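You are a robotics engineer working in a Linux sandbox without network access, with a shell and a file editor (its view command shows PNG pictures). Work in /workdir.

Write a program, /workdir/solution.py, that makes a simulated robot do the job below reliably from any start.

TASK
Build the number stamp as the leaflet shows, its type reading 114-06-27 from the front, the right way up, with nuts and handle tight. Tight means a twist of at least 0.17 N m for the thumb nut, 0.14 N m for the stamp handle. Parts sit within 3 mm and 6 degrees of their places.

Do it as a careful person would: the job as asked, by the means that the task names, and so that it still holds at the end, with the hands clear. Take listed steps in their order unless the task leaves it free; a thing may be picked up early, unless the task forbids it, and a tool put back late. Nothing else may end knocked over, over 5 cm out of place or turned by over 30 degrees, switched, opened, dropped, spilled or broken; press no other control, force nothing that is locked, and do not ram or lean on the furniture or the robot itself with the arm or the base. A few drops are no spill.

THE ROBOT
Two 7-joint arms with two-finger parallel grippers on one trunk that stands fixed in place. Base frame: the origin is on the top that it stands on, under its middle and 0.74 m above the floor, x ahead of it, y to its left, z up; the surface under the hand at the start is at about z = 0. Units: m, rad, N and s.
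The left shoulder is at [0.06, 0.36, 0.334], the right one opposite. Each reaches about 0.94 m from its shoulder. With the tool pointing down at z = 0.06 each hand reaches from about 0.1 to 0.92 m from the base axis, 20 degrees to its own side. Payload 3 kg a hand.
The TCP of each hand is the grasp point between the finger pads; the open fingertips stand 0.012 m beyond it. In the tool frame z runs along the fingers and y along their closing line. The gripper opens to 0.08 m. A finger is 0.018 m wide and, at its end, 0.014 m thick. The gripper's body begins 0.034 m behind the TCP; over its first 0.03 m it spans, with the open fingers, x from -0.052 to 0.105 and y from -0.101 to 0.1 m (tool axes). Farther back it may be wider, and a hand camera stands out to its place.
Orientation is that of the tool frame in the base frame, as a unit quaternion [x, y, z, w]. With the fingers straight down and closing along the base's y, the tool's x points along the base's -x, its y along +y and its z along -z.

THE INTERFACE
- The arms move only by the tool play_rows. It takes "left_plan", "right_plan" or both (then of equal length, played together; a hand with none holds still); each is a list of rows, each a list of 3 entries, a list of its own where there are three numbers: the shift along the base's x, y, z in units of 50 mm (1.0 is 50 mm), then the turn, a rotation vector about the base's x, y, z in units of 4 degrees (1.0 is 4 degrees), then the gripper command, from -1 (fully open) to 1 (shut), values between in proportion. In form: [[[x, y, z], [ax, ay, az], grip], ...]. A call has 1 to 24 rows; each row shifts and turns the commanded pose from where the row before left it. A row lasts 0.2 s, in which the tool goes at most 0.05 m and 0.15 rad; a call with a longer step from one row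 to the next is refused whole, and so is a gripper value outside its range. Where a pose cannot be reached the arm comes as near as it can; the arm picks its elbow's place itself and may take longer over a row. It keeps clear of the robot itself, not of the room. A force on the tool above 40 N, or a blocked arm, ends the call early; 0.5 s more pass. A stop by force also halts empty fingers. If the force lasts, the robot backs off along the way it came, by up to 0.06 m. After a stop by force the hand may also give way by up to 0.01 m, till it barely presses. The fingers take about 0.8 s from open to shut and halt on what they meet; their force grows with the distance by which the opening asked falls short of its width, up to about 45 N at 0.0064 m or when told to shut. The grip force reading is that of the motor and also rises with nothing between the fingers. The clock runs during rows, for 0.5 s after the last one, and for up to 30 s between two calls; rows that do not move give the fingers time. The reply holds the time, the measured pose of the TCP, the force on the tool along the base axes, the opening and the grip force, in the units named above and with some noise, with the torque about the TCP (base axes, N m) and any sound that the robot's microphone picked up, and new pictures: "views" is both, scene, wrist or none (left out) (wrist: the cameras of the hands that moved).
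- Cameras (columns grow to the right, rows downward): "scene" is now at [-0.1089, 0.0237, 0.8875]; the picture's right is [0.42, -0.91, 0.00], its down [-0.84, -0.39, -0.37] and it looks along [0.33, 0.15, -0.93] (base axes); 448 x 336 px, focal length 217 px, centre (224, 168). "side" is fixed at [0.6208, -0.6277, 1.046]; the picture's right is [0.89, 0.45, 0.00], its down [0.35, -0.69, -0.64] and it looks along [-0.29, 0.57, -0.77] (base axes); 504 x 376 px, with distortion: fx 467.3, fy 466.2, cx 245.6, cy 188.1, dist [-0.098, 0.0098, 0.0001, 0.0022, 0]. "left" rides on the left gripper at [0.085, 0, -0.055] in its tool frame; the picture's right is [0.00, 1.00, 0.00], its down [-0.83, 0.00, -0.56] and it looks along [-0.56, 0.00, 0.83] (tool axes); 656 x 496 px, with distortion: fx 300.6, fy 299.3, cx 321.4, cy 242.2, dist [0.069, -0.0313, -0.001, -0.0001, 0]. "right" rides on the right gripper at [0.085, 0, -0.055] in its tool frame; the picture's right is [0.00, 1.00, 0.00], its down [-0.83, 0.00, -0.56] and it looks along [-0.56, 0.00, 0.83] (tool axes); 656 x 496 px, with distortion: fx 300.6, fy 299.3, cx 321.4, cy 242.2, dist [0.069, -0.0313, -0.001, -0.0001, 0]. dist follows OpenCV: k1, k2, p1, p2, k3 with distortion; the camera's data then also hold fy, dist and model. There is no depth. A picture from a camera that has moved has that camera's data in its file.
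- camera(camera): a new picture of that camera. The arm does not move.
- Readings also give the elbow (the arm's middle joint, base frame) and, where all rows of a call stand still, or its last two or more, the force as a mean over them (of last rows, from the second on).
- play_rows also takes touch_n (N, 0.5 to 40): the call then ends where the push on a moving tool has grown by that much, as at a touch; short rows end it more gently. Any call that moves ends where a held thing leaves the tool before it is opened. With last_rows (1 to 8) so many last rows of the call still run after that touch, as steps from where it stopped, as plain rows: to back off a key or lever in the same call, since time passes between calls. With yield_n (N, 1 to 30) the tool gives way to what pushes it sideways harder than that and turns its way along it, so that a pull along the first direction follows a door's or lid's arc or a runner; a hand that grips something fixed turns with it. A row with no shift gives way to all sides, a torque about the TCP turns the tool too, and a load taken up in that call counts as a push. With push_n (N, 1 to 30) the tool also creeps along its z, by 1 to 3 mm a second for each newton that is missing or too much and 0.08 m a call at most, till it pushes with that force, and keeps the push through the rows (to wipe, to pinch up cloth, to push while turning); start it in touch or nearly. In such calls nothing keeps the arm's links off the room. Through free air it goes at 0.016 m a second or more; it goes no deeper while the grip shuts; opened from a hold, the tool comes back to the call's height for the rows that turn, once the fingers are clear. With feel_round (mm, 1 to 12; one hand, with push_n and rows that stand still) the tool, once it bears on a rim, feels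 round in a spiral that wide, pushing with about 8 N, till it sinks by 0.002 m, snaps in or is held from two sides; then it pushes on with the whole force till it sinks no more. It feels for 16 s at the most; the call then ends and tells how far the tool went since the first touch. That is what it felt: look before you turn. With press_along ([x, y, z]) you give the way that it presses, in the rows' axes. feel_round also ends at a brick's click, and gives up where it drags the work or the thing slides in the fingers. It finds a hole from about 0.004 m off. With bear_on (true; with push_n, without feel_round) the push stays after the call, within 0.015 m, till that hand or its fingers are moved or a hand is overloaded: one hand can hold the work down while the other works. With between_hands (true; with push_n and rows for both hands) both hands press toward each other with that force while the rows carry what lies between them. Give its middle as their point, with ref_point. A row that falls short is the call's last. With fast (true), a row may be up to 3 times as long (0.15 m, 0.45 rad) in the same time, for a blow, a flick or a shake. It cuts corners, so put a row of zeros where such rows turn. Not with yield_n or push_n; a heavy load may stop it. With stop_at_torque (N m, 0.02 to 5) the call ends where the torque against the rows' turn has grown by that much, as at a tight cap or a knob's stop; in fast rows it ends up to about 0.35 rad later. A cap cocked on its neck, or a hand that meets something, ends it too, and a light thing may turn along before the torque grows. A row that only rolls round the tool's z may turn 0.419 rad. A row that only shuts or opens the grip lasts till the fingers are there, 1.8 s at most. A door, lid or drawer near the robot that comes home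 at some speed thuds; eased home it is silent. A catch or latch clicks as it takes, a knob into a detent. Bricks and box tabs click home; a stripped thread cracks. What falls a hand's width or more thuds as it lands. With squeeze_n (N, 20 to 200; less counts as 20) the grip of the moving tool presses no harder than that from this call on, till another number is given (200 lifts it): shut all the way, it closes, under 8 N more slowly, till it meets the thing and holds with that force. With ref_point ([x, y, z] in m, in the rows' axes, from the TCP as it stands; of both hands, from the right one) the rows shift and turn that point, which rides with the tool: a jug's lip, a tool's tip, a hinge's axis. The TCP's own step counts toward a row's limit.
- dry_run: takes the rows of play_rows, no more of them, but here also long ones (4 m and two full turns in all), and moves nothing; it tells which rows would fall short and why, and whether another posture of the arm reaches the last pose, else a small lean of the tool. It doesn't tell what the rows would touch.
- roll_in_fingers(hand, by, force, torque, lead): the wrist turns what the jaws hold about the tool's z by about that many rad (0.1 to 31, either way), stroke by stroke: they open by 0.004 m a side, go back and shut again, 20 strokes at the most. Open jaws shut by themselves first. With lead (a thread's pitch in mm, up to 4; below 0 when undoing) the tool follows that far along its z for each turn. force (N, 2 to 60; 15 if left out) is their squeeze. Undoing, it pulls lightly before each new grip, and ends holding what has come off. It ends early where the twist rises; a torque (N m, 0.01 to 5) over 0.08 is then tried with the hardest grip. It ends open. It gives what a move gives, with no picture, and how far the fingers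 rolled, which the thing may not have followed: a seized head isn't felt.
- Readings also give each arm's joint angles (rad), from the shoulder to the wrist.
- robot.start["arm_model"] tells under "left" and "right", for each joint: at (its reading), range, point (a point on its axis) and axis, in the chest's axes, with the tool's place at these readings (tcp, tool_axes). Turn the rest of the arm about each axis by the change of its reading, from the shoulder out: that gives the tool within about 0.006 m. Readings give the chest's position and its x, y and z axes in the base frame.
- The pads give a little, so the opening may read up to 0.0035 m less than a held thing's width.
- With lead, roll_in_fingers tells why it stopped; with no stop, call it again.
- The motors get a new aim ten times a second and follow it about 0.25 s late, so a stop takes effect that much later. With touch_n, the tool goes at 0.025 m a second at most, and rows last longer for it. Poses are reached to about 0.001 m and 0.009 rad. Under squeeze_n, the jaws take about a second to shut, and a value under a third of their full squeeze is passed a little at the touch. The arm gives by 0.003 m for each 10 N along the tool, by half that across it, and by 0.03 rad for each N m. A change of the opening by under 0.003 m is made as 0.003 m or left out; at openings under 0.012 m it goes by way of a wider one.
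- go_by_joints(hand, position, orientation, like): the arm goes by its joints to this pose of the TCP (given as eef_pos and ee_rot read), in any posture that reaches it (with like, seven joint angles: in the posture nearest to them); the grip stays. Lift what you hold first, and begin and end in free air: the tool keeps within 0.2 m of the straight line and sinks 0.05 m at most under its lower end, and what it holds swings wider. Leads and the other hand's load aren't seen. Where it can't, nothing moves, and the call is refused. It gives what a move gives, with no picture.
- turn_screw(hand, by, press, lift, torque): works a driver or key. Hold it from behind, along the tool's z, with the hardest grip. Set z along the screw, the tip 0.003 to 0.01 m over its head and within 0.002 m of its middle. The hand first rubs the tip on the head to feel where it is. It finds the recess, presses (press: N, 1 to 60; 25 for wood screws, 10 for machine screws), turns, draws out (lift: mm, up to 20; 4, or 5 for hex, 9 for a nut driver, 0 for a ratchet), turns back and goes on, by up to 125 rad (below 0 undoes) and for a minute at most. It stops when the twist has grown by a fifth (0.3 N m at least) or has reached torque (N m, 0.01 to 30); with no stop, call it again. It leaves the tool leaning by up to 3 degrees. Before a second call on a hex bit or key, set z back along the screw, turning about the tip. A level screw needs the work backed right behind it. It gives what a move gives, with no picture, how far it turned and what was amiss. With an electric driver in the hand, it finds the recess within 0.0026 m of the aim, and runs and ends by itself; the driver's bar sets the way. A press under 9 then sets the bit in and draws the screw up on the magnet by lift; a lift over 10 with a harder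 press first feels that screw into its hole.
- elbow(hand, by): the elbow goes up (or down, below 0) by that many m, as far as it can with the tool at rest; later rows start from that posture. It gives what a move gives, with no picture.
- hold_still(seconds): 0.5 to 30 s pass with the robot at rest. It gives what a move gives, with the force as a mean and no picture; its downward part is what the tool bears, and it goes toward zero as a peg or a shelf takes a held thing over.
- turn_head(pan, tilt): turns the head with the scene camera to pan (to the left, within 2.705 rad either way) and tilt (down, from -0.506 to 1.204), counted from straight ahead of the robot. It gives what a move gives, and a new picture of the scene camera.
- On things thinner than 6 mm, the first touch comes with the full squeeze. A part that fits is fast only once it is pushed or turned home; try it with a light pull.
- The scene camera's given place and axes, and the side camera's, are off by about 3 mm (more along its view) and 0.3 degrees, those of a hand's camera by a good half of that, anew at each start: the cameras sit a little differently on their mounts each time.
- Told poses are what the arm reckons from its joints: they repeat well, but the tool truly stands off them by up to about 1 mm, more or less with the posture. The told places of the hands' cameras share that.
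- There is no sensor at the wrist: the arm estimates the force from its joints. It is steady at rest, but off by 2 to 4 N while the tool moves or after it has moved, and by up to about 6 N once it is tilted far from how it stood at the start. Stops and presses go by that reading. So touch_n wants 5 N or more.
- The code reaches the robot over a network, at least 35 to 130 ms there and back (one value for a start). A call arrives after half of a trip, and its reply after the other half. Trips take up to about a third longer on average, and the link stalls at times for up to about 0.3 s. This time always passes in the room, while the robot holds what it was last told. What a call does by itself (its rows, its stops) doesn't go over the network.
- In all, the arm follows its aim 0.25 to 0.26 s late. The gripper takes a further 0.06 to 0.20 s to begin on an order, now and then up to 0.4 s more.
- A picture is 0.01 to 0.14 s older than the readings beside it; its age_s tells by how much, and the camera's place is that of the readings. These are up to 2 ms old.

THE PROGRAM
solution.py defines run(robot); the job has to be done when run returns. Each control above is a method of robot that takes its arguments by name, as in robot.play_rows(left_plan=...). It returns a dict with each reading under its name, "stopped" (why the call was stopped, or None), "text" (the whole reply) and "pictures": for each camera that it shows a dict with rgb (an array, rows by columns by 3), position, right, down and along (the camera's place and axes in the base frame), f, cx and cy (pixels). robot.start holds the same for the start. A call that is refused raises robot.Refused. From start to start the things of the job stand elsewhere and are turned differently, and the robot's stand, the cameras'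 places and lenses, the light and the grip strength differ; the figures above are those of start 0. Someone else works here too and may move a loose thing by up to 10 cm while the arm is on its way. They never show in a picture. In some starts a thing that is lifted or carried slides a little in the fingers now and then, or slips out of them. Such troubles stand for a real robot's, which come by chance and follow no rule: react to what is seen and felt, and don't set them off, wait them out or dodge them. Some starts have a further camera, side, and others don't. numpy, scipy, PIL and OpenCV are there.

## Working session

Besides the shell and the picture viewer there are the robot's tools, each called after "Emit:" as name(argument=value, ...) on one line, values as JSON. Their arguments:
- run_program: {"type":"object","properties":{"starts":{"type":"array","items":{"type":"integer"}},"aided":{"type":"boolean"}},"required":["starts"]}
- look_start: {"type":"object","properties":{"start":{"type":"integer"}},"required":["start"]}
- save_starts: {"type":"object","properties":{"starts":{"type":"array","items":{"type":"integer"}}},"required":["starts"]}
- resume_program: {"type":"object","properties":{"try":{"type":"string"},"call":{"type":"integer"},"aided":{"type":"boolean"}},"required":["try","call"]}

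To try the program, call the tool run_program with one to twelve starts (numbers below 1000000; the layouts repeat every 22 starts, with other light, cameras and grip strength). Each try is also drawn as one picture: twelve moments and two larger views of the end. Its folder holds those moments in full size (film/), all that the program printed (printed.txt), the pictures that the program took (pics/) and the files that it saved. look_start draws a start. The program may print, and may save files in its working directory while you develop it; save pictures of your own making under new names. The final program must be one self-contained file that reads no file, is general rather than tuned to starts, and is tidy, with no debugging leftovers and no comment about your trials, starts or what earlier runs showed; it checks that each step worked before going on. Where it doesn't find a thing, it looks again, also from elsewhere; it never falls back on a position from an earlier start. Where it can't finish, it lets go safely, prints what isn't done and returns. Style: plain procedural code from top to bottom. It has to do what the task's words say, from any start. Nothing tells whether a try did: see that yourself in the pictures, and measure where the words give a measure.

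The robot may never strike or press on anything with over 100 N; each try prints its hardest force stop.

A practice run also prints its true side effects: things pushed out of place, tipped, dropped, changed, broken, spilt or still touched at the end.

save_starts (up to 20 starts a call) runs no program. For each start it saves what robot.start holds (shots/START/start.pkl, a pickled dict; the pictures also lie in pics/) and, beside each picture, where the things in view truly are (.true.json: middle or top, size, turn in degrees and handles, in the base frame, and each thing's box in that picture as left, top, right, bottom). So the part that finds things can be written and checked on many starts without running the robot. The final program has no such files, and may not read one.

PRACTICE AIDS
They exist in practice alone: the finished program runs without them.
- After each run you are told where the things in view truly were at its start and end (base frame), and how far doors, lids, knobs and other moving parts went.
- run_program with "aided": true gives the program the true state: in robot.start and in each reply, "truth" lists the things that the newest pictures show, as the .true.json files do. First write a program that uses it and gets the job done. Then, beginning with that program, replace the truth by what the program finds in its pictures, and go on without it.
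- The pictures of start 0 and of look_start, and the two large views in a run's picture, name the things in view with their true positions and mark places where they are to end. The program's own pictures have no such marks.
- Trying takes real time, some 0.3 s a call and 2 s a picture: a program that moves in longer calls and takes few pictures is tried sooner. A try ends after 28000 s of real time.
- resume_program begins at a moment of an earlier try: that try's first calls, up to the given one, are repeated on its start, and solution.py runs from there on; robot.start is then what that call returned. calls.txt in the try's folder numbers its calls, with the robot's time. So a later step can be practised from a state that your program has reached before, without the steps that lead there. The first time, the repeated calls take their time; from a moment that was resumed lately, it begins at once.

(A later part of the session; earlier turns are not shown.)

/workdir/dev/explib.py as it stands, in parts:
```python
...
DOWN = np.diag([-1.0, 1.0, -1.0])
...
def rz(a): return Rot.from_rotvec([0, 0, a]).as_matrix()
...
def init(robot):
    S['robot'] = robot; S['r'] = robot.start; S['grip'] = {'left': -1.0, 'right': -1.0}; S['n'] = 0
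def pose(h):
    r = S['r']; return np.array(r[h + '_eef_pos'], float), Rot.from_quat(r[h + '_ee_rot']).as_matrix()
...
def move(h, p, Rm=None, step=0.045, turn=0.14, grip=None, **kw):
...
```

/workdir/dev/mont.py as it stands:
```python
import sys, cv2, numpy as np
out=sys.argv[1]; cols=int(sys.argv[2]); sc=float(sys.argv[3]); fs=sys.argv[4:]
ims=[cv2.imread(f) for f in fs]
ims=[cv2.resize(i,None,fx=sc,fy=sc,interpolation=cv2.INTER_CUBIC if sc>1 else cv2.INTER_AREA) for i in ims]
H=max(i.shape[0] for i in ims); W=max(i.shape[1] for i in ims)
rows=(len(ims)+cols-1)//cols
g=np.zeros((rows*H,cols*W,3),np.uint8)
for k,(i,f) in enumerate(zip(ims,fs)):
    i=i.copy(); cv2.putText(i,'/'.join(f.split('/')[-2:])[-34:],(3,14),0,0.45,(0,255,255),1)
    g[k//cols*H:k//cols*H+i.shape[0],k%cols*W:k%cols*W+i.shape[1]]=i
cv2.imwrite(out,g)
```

View /tmp/a.png

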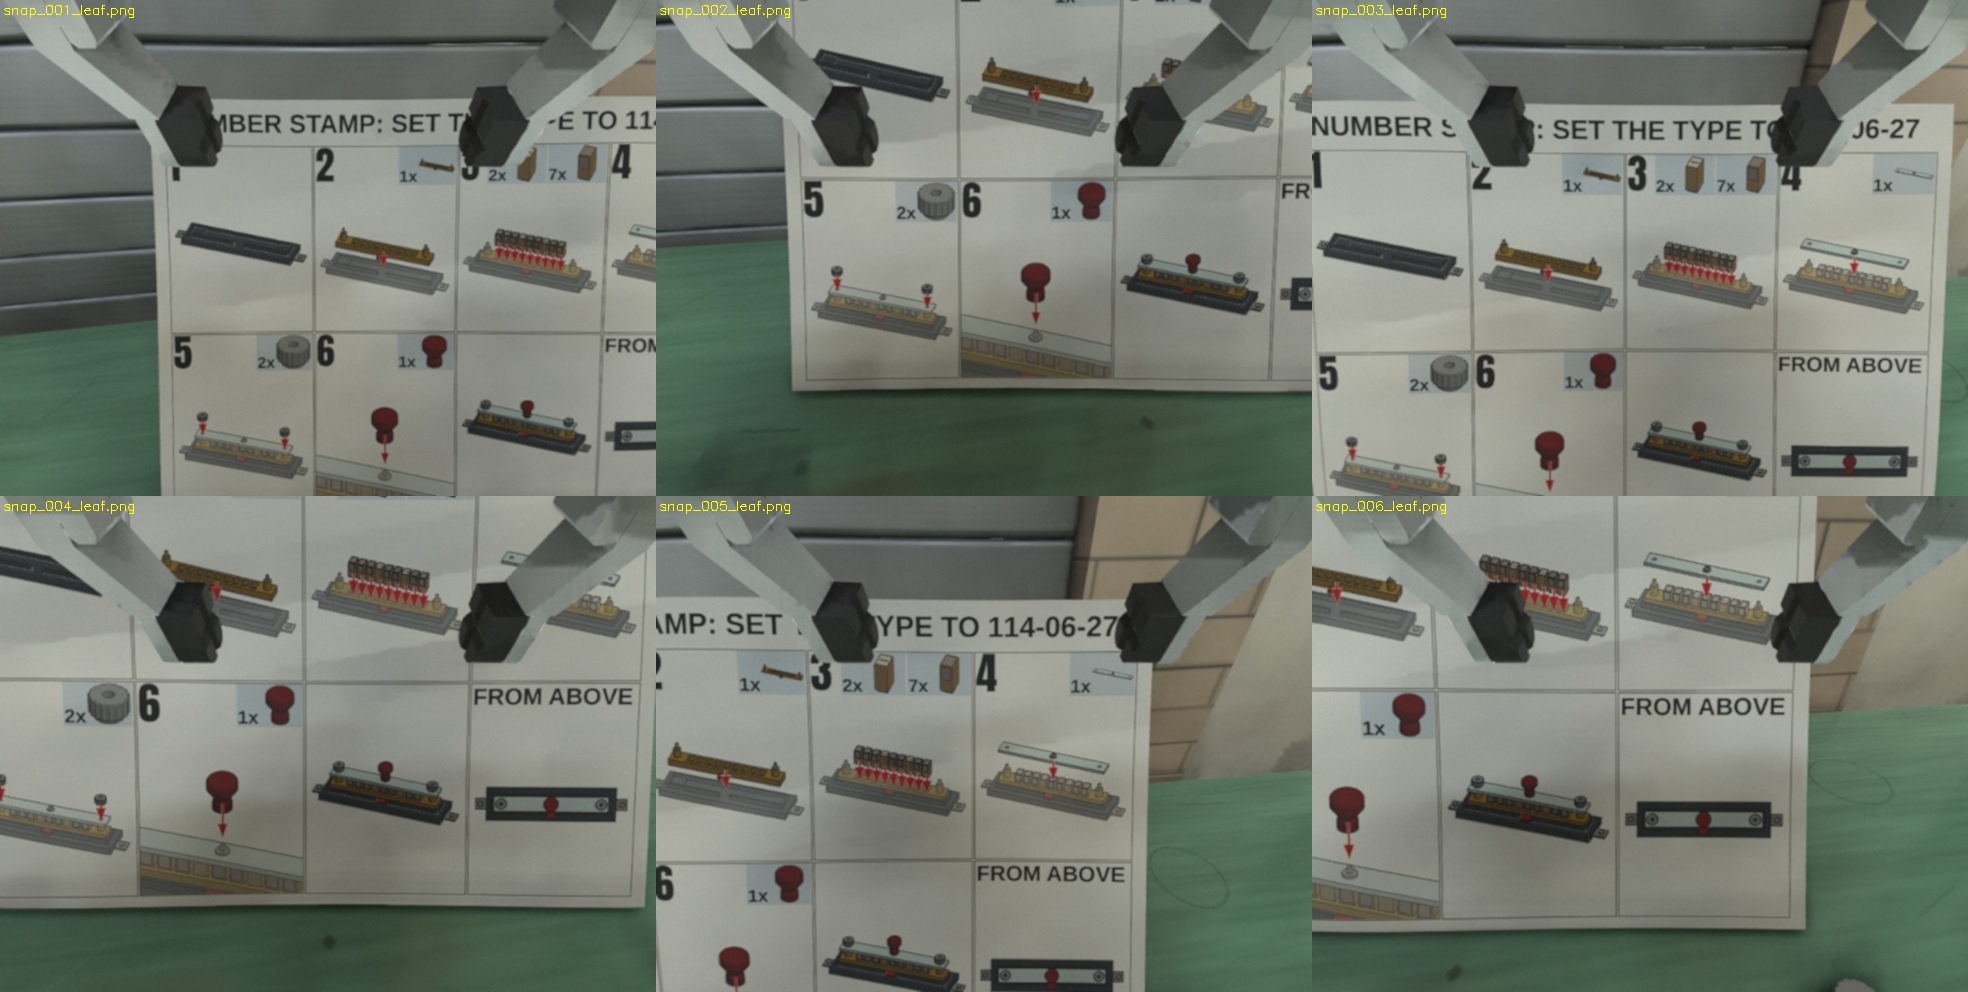

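View /tmp/b.png

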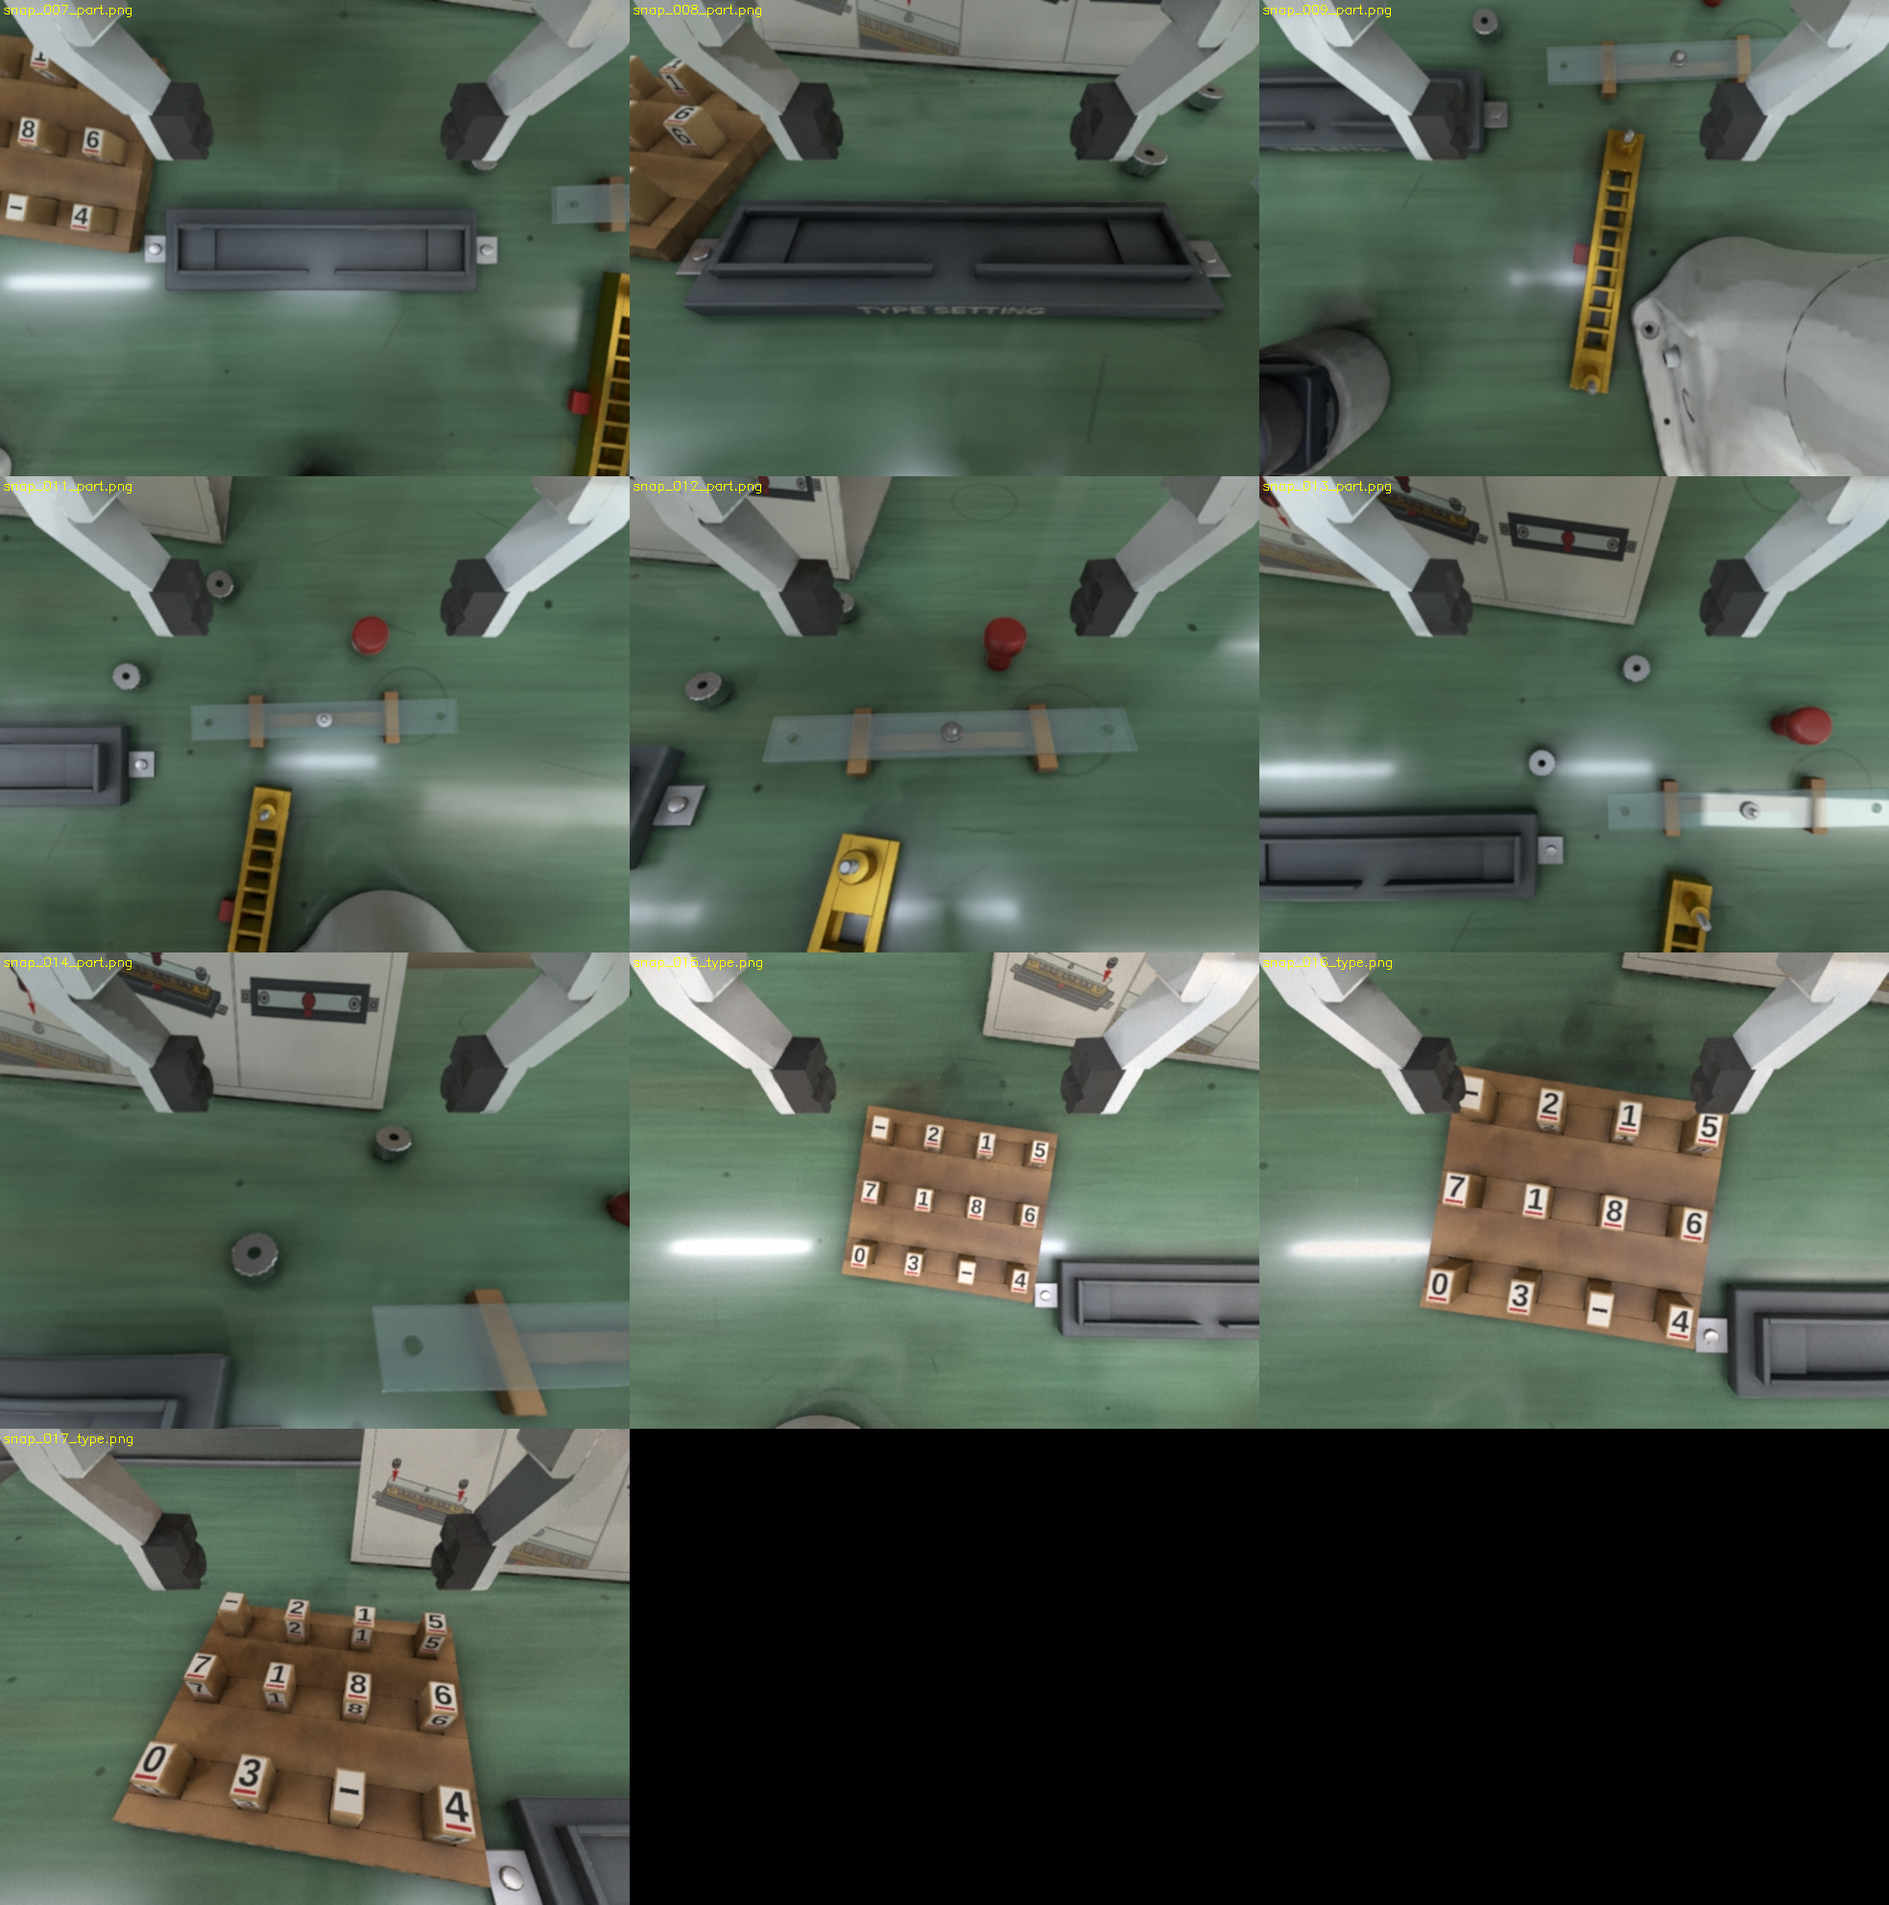

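View /workdir/runs/004_start8/film.png

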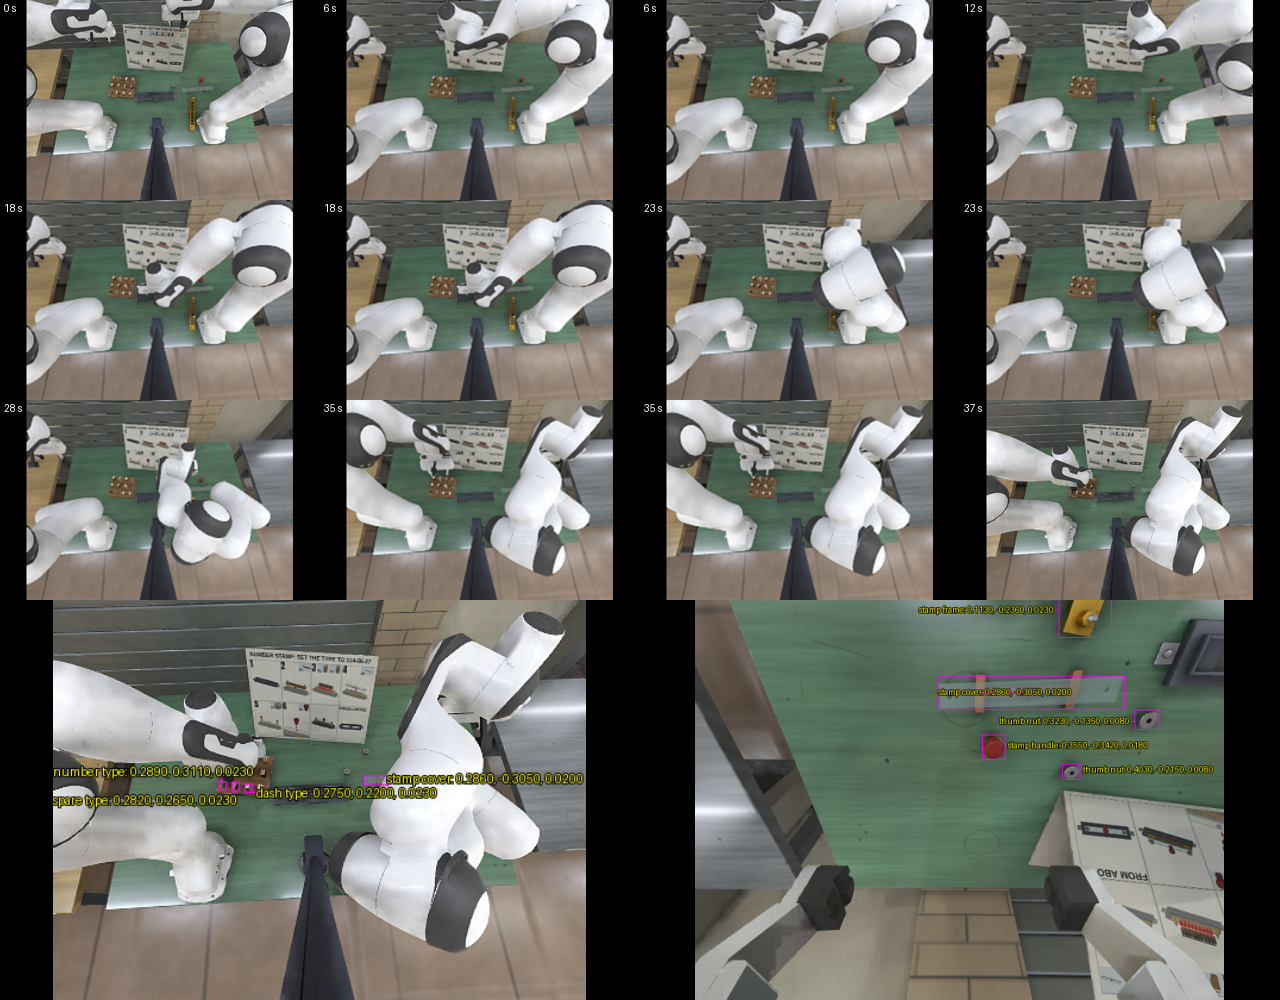

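```bash
cd /workdir; python3 - <<'EOF'
import pickle, cv2, numpy as np
ims=[]
for s in range(22):
    S=pickle.load(open(f'shots/{s}/start.pkl','rb'))
    im=S['pictures']['side']['rgb'].copy()
    cv2.putText(im,str(s),(5,20),0,0.7,(255,255,0),2)
    ims.append(im)
ims+= [ims[0]*0]*2
for k in range(2):
    g=np.vstack([np.hstack(ims[k*12+r*4:k*12+r*4+4]) for r in range(3)])
    cv2.imwrite(f'/tmp/sides{k}.png',g[...,::-1])
EOF
python3 -c "
import cv2
print(cv2.imread('/workdir/runs/004_start8/film/09_35s.png').shape)"
```

```text
(400, 640, 3)
```

View /tmp/sides0.png

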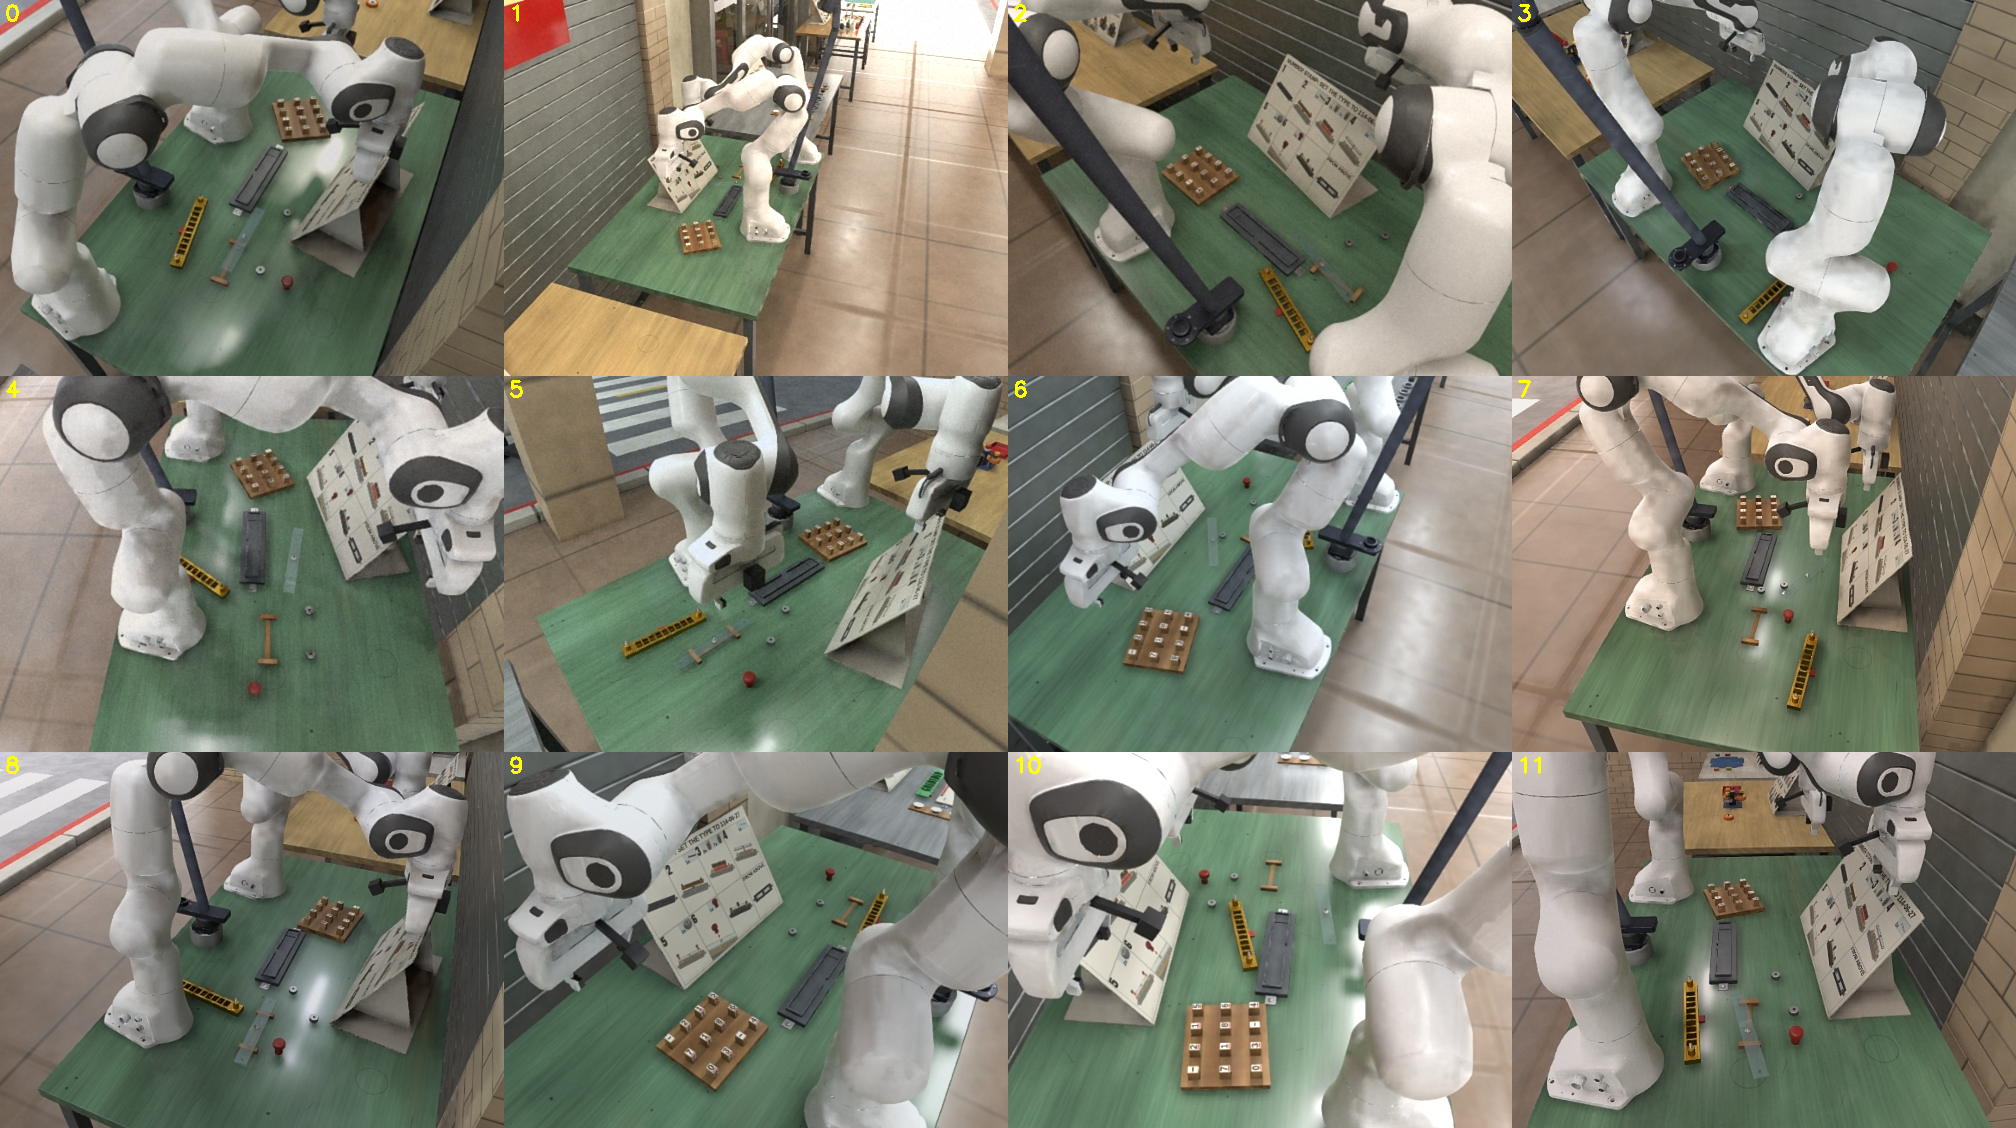

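```bash
cd /workdir/dev; cat > kin0.py <<'EOF'
import numpy as np, pickle
from scipy.spatial.transform import Rotation as Rot
def fk(m, q):
    R=np.eye(3); t=np.zeros(3); pts=[]; axs=[]
    for a,p,q0,qi in zip(m['axis'],m['point'],m['at'],q):
        a=np.array(a)/np.linalg.norm(a); p=np.array(p)
        pts.append(R@p+t); axs.append(R@a)
        Ri=Rot.from_rotvec(a*(qi-q0)).as_matrix()
        t=t+R@(p-Ri@p); R=R@Ri
    return R@np.array(m['tcp'])+t, R@np.array(m['tool_axes']).T, np.array(pts), np.array(axs)
if __name__=='__main__':
    np.set_printoptions(precision=4,suppress=True)
    for s in [0,5,22]:
        S=pickle.load(open(f'../shots/{s}/start.pkl','rb'))
        for h in ['left','right']:
            m=S['arm_model'][h]
            p,R,pts,axs=fk(m,np.zeros(7))
            print(s,h,p); print(R); print(np.hstack([pts,axs]))
EOF
python3 kin0.py | head -50
cat > e2.py <<'EOF'
def dry(h, p, Rm):
    p0, R0 = pose(h)
    d = np.array(p) - p0; w = Rot.from_matrix(Rm @ R0.T).as_rotvec()
    n = 12
    r = S['robot'].dry_run(**{h + '_plan': [[list(d / n / 0.05), list(w / n / np.radians(4)), -1]] * n})
    print('DRY', h, p, {k: v for k, v in r.items() if k not in ('truth', 'pictures')})
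def goj(h, p, Rm, like=None):
    kw = {} if like is None else {'like': like}
    try:
        r = S['robot'].go_by_joints(hand=h, position=list(p), orientation=list(Rot.from_matrix(Rm).as_quat()), **kw)
        S['r'] = r
        print('GO', h, p, r['clock'], r[h + '_eef_pos'], r[h + '_joint angles'], r['stopped'], r['text'].split('\n')[0], r['text'].split('\n')[-1])
    except S['robot'].Refused as e:
        print('REFUSED', h, p, e)
def run(robot):
    init(robot)
    move('right', [0.4, -0.5, 0.35])
    goj('right', [0.15, -0.72, 0.35], rz(-1.3) @ DOWN)
    move('left', [0.35, 0.1, 0.35])
    move('left', [0.25, -0.1, 0.2])
    for yaw in [0, 0.7, -0.7, -1.57, 1.57, 3.14]:
        for p in [[0.15, -0.245, 0.03], [0.11, -0.24, 0.03], [0.047, -0.24, 0.03], [0.23, -0.38, 0.03], [0.1, -0.117, 0.015]]:
            dry('left', p, rz(yaw) @ DOWN)
    goj('left', [0.15, -0.245, 0.1], rz(-0.7) @ DOWN)
    r = robot.camera(camera='scene'); r = robot.camera(camera='side'); r = robot.camera(camera='left')
    goj('left', [0.3, 0.2, 0.2], DOWN)
    goj('left', [0.172, 0.512, 0.1], rz(0.6) @ DOWN)
    goj('left', [0.172, 0.512, 0.06], rz(0.6 - 1.57) @ DOWN)
    r = robot.camera(camera='scene'); r = robot.camera(camera='side'); r = robot.camera(camera='left')
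EOF
cat explib.py e2.py > ../solution.py
```

```text
0 left [-0.028  0.36   0.907]
[[ 1.     -0.     -0.    ]
 [ 0.      1.     -0.0001]
 [ 0.      0.0001  1.    ]]
[[ 0.06    0.36    0.      0.      0.     -1.    ]
 [ 0.06    0.36    0.     -0.0001  1.      0.    ]
 [ 0.06    0.36    0.316   0.0001 -0.     -1.    ]
 [ 0.1425  0.36    0.316  -0.      1.      0.    ]
 [ 0.06    0.3601  0.7001  0.0001  0.0001 -1.    ]
 [ 0.06    0.3601  0.7001 -0.      1.      0.0001]
 [-0.028   0.36    0.807   0.      0.0001 -1.    ]]
0 right [-0.028 -0.36   0.907]
[[ 1.      0.0001 -0.0001]
 [-0.0001  1.     -0.0001]
 [ 0.0001  0.0001  1.    ]]
[[ 0.06   -0.36    0.      0.      0.      1.    ]
 [ 0.06   -0.36    0.      0.0001  1.      0.    ]
 [ 0.06   -0.3599  0.316   0.      0.      1.    ]
 [ 0.1425 -0.36    0.316  -0.      1.      0.    ]
 [ 0.06   -0.3601  0.7     0.     -0.      1.    ]
 [ 0.06   -0.3601  0.7     0.      1.      0.0001]
 [-0.028  -0.36    0.807  -0.0001 -0.0001  1.    ]]
5 left [-0.028  0.36   0.907]
[[ 1.      0.0002 -0.    ]
 [-0.0002  1.     -0.0001]
 [ 0.      0.0001  1.    ]]
[[ 0.06    0.36    0.      0.      0.     -1.    ]
 [ 0.06    0.36    0.      0.      1.      0.    ]
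 [ 0.06    0.36    0.316  -0.     -0.     -1.    ]
 [ 0.1425  0.36    0.316  -0.0001  1.      0.    ]
 [ 0.06    0.3599  0.7     0.      0.     -1.    ]
 [ 0.06    0.3599  0.7     0.      1.      0.0001]
 [-0.0281  0.36    0.807   0.      0.0001 -1.    ]]
5 right [-0.0279 -0.36    0.907 ]
[[ 1.     -0.0002  0.    ]
 [ 0.0002  1.      0.0001]
 [-0.     -0.0001  1.    ]]
[[ 0.06   -0.36    0.      0.      0.      1.    ]
 [ 0.06   -0.36    0.     -0.0001  1.      0.    ]
 [ 0.06   -0.36    0.316   0.     -0.      1.    ]
 [ 0.1426 -0.36    0.316  -0.0001  1.     -0.    ]
 [ 0.0601 -0.3599  0.6999 -0.      0.      1.    ]
 [ 0.0601 -0.3599  0.6999 -0.0002  1.     -0.0001]
 [-0.0279 -0.36    0.807   0.      0.0001  1.    ]]
22 left [-0.028   0.36    0.9069]
[[ 1.  0. -0.]
 [-0.  1.  0.]
 [ 0. -0.  1.]]
[[ 0.06    0.36    0.      0.      0.     -1.    ]
 [ 0.06    0.36    0.     -0.0001  1.      0.    ]
```

Emit:
run_program(starts=[3])

```text
start 3: the program ran to its end; ended at 14 s after 44 calls; force stops 0; side effects: none; picture: runs/005_start3/film.png
truly, at the start (base frame, m): stamp frame middle [0.047, -0.24, 0.023], turned -3.0 degrees; number type middle [0.271, 0.293, 0.023], turned -103.0 degrees; number type middle [0.315, 0.236, 0.023], turned -103.0 degrees; number type middle [0.196, 0.216, 0.023], turned -103.0 degrees; dash type middle [0.336, 0.325, 0.023], turned -103.0 degrees; number type middle [0.227, 0.351, 0.023], turned -103.0 degrees; number type middle [0.25, 0.204, 0.023], turned -103.0 degrees; dash type middle [0.206, 0.261, 0.023], turned -103.0 degrees; number type middle [0.326, 0.28, 0.023], turned -103.0 degrees; number type middle [0.282, 0.338, 0.023], turned -103.0 degrees; stamp cover middle [0.259, -0.261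, 0.017], turned 106.0 degrees; thumb nut middle [0.379, -0.067, 0.008], turned -56.0 degrees; thumb nut middle [0.491, -0.163, 0.008], turned 29.0 degrees; stamp handle middle [0.354, -0.451, 0.018], turned -135.0 degrees; stamp leaflet middle [0.56, 0.113, 0.133], turned -102.0 degrees; spare type middle [0.305, 0.191, 0.023], turned -103.0 degrees
truly, at the end (base frame, m): stamp frame middle [0.047, -0.24, 0.023], turned -3.0 degrees; number type middle [0.271, 0.293, 0.023], turned -103.0 degrees; number type middle [0.315, 0.236, 0.023], turned -103.0 degrees; number type middle [0.196, 0.216, 0.023], turned -103.0 degrees; dash type middle [0.336, 0.325, 0.023], turned -103.0 degrees; number type middle [0.227, 0.351, 0.023], turned -103.0 degrees; number type middle [0.25, 0.204, 0.023], turned -103.0 degrees; dash type middle [0.206, 0.261, 0.023], turned -103.0 degrees; number type middle [0.326, 0.28, 0.023], turned -103.0 degrees; number type middle [0.282, 0.338, 0.023], turned -103.0 degrees; stamp cover middle [0.259, -0.261, 0.017], turned 106.0 degrees; thumb nut middle [0.379, -0.067, 0.008], turned -56.0 degrees; thumb nut middle [0.491, -0.163, 0.008], turned 29.0 degrees; stamp handle middle [0.354, -0.451, 0.018], turned -135.0 degrees; spare type middle [0.305, 0.191, 0.023], turned -103.0 degrees; spare type middle [0.261, 0.248, 0.023], turned -103.0 degrees
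eft [0.15, -0.245, 0.03] {'stopped': None, 'text': "left hand would fall short: row 6, 7, 8, 9, 10, 11, 12 (row 6: the arm would meet the robot's body; short by 0.017 m and 0.209 rad; no clear posture reaches the last pose from here)", 'left hand would fall short': "row 6, 7, 8, 9, 10, 11, 12 (row 6: the arm would meet the robot's body; short by 0.017 m and 0.209 rad; no clear posture reaches the last pose from here)"}
DRY left [0.11, -0.24, 0.03] {'stopped': None, 'text': "left hand would fall short: row 6, 7, 8, 9, 10, 11, 12 (row 6: the arm would meet the robot's body; short by 0.02 m and 0.227 rad; no clear posture reaches the last pose from here)", 'left hand would fall short': "row 6, 7, 8, 9, 10, 11, 12 (row 6: the arm would meet the robot's body; short by 0.02 m and 0.227 rad; no clear posture reaches the last pose from here)"}
DRY left [0.047, -0.24, 0.03] {'stopped': None, 'text': "left hand would fall short: row 5, 6, 7, 8, 9, 10, 11, 12 (row 5: the arm would meet the robot's body; short by 0.003 m and 0.035 rad; no clear posture reaches the last pose from here)", 'left hand would fall short': "row 5, 6, 7, 8, 9, 10, 11, 12 (row 5: the arm would meet the robot's body; short by 0.003 m and 0.035 rad; no clear posture reaches the last pose from here)"}
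DRY left [0.23, -0.38, 0.03] {'stopped': None, 'text': 'left hand would fall short: row 5, 6, 7, 8, 9, 10, 11, 12 (row 5: the arm would meet the other arm; short by 0.024 m and 0.227 rad; another posture of the arm reaches the last pose)', 'left hand would fall short': 'row 5, 6, 7, 8, 9, 10, 11, 12 (row 5: the arm would meet the other arm; short by 0.024 m and 0.227 rad; another posture of the arm reaches the last pose)'}
DRY left [0.1, -0.117, 0.015] {'stopped': None, 'text': "left hand would fall short: row 6, 7, 8, 9, 10, 11, 12 (row 6: the arm would meet the robot's body; short by 0.012 m and 0.157 rad; another posture of the arm reaches the last pose)", 'left hand would fall short': "row 6, 7, 8, 9, 10, 11, 12 (row 6: the arm would meet the robot's body; short by 0.012 m and 0.157 rad; another posture of the arm reaches the last pose)"}
REFUSED left [0.15, -0.245, 0.1] it found no way there; nothing moved
GO left [0.3, 0.2, 0.2] 13.9 [0.3002, 0.2, 0.1999] [-0.394, -1.21, 1.171, 2.936, 1.108, 1.293, -0.195] None clock: 13.9 head pan, tilt: [-0.037, 1.225]
REFUSED left [0.172, 0.512, 0.1] it found no way there; nothing moved
REFUSED left [0.172, 0.512, 0.06] it found no way there; nothing moved
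```

```bash
cd /workdir/runs/005_start3; sed -e "s/, 'left hand would fall short'.*//" -e "s/{'stopped': None, 'text'://" -e "s/left hand would fall short: row [0-9, ]*//" printed.txt | cut -c1-220; python3 ../../dev/mont.py /tmp/a.png 3 1 pics/0[1-9]*png
```

```text
GO right [0.15, -0.72, 0.35] 5.1 [0.1511, -0.7197, 0.3499] [-0.665, -0.681, -0.578, 2.559, -0.38, 1.204, 0.305] None clock: 5.1 head pan, tilt: [-0.037, 1.225]
DRY left [0.15, -0.245, 0.03]  '(row 10: the arm would meet the other arm; short by 0.017 m and 0.0 rad; no clear posture reaches the last pose from here)'
DRY left [0.11, -0.24, 0.03]  '(row 9: the arm would meet the other arm; short by 0.022 m and 0.0 rad; no clear posture reaches the last pose from here)'
DRY left [0.047, -0.24, 0.03]  "(row 7: the arm would meet the robot's body; short by 0.009 m and 0.0 rad; no clear posture reaches the last pose from here)"
DRY left [0.23, -0.38, 0.03]  "(row 8: the arm would meet the robot's body; short by 0.011 m and 0.0 rad; no clear posture reaches the last pose from here)"
DRY left [0.1, -0.117, 0.015]  'every row is in reach', 'every row is in reach': ''}
DRY left [0.15, -0.245, 0.03]  "(row 9: the arm would meet the robot's body; short by 0.015 m and 0.052 rad; no clear posture reaches the last pose from here)"
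DRY left [0.11, -0.24, 0.03]  '(row 9: the arm would meet the other arm; short by 0.02 m and 0.052 rad; no clear posture reaches the last pose from here)'
DRY left [0.047, -0.24, 0.03]  '(row 8: the arm would meet the other arm; short by 0.025 m and 0.052 rad; no clear posture reaches the last pose from here)'
DRY left [0.23, -0.38, 0.03]  "(row 8: the arm would meet the robot's body; short by 0.024 m and 0.052 rad; no clear posture reaches the last pose from here; it does with the tool turned by [-0.262, 0.017, 0.0] rad about
DRY left [0.1, -0.117, 0.015]  "(row 12: the arm would meet the robot's body; short by 0.017 m and 0.052 rad; another posture of the arm reaches the last pose)"
DRY left [0.15, -0.245, 0.03]  "(row 9: the arm would meet the robot's body; short by 0.02 m and 0.052 rad; no clear posture reaches the last pose from here)"
DRY left [0.11, -0.24, 0.03]  "(row 8: the arm would meet the robot's body; short by 0.016 m and 0.052 rad; no clear posture reaches the last pose from here)"
DRY left [0.047, -0.24, 0.03]  "(row 7: the arm would meet the robot's body; short by 0.016 m and 0.035 rad; no clear posture reaches the last pose from here)"
DRY left [0.23, -0.38, 0.03]  "(row 11: the arm would meet the robot's body; short by 0.018 m and 0.035 rad; no clear posture reaches the last pose from here; it does with the tool turned by [-0.192, 0.175, 0.0] rad abou
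DRY left [0.1, -0.117, 0.015]  'every row is in reach', 'every row is in reach': ''}
DRY left [0.15, -0.245, 0.03]  "(row 9: the arm would meet the robot's body; short by 0.005 m and 0.035 rad; no clear posture reaches the last pose from here; it does with the tool turned by [-0.262, 0.0, 0.0] rad about 
DRY left [0.11, -0.24, 0.03]  '(row 9: the arm would meet the other arm; short by 0.02 m and 0.122 rad; no clear posture reaches the last pose from here; it does with the tool turned by [-0.524, 0.0, 0.0] rad about the b
DRY left [0.047, -0.24, 0.03]  '(row 7: the arm would meet the other arm; short by 0.003 m and 0.017 rad; no clear posture reaches the last pose from here)'
DRY left [0.23, -0.38, 0.03]  "(row 7: the arm would meet the robot's body; short by 0.003 m and 0.017 rad; no clear posture reaches the last pose from here)"
DRY left [0.1, -0.117, 0.015]  'every row is in reach', 'every row is in reach': ''}
DRY left [0.15, -0.245, 0.03]  "(row 8: the arm would meet the robot's body; short by 0.005 m and 0.035 rad; no clear posture reaches the last pose from here; it does with the tool turned by [-0.367, 0.367, 0.0] rad abou
DRY left [0.11, -0.24, 0.03]  "(row 8: the arm would meet the robot's body; short by 0.015 m and 0.087 rad; no clear posture reaches the last pose from here)"
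DRY left [0.047, -0.24, 0.03]  '(row 7: the arm would meet the other arm; short by 0.004 m and 0.017 rad; no clear posture reaches the last pose from here)'
DRY left [0.23, -0.38, 0.03]  '(row 6: the arm would meet the other arm; short by 0.005 m and 0.017 rad; no clear posture reaches the last pose from here)'
DRY left [0.1, -0.117, 0.015]  "(row 10: the arm would meet the robot's body; short by 0.016 m and 0.105 rad; another posture of the arm reaches the last pose)"
DRY left [0.15, -0.245, 0.03]  "(row 6: the arm would meet the robot's body; short by 0.017 m and 0.209 rad; no clear posture reaches the last pose from here)"
DRY left [0.11, -0.24, 0.03]  "(row 6: the arm would meet the robot's body; short by 0.02 m and 0.227 rad; no clear posture reaches the last pose from here)"
DRY left [0.047, -0.24, 0.03]  "(row 5: the arm would meet the robot's body; short by 0.003 m and 0.035 rad; no clear posture reaches the last pose from here)"
DRY left [0.23, -0.38, 0.03]  '(row 5: the arm would meet the other arm; short by 0.024 m and 0.227 rad; another posture of the arm reaches the last pose)'
DRY left [0.1, -0.117, 0.015]  "(row 6: the arm would meet the robot's body; short by 0.012 m and 0.157 rad; another posture of the arm reaches the last pose)"
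REFUSED left [0.15, -0.245, 0.1] it found no way there; nothing moved
GO left [0.3, 0.2, 0.2] 13.9 [0.3002, 0.2, 0.1999] [-0.394, -1.21, 1.171, 2.936, 1.108, 1.293, -0.195] None clock: 13.9 head pan, tilt: [-0.037, 1.225]
REFUSED left [0.172, 0.512, 0.1] it found no way there; nothing moved
REFUSED left [0.172, 0.512, 0.06] it found no way there; nothing moved
```

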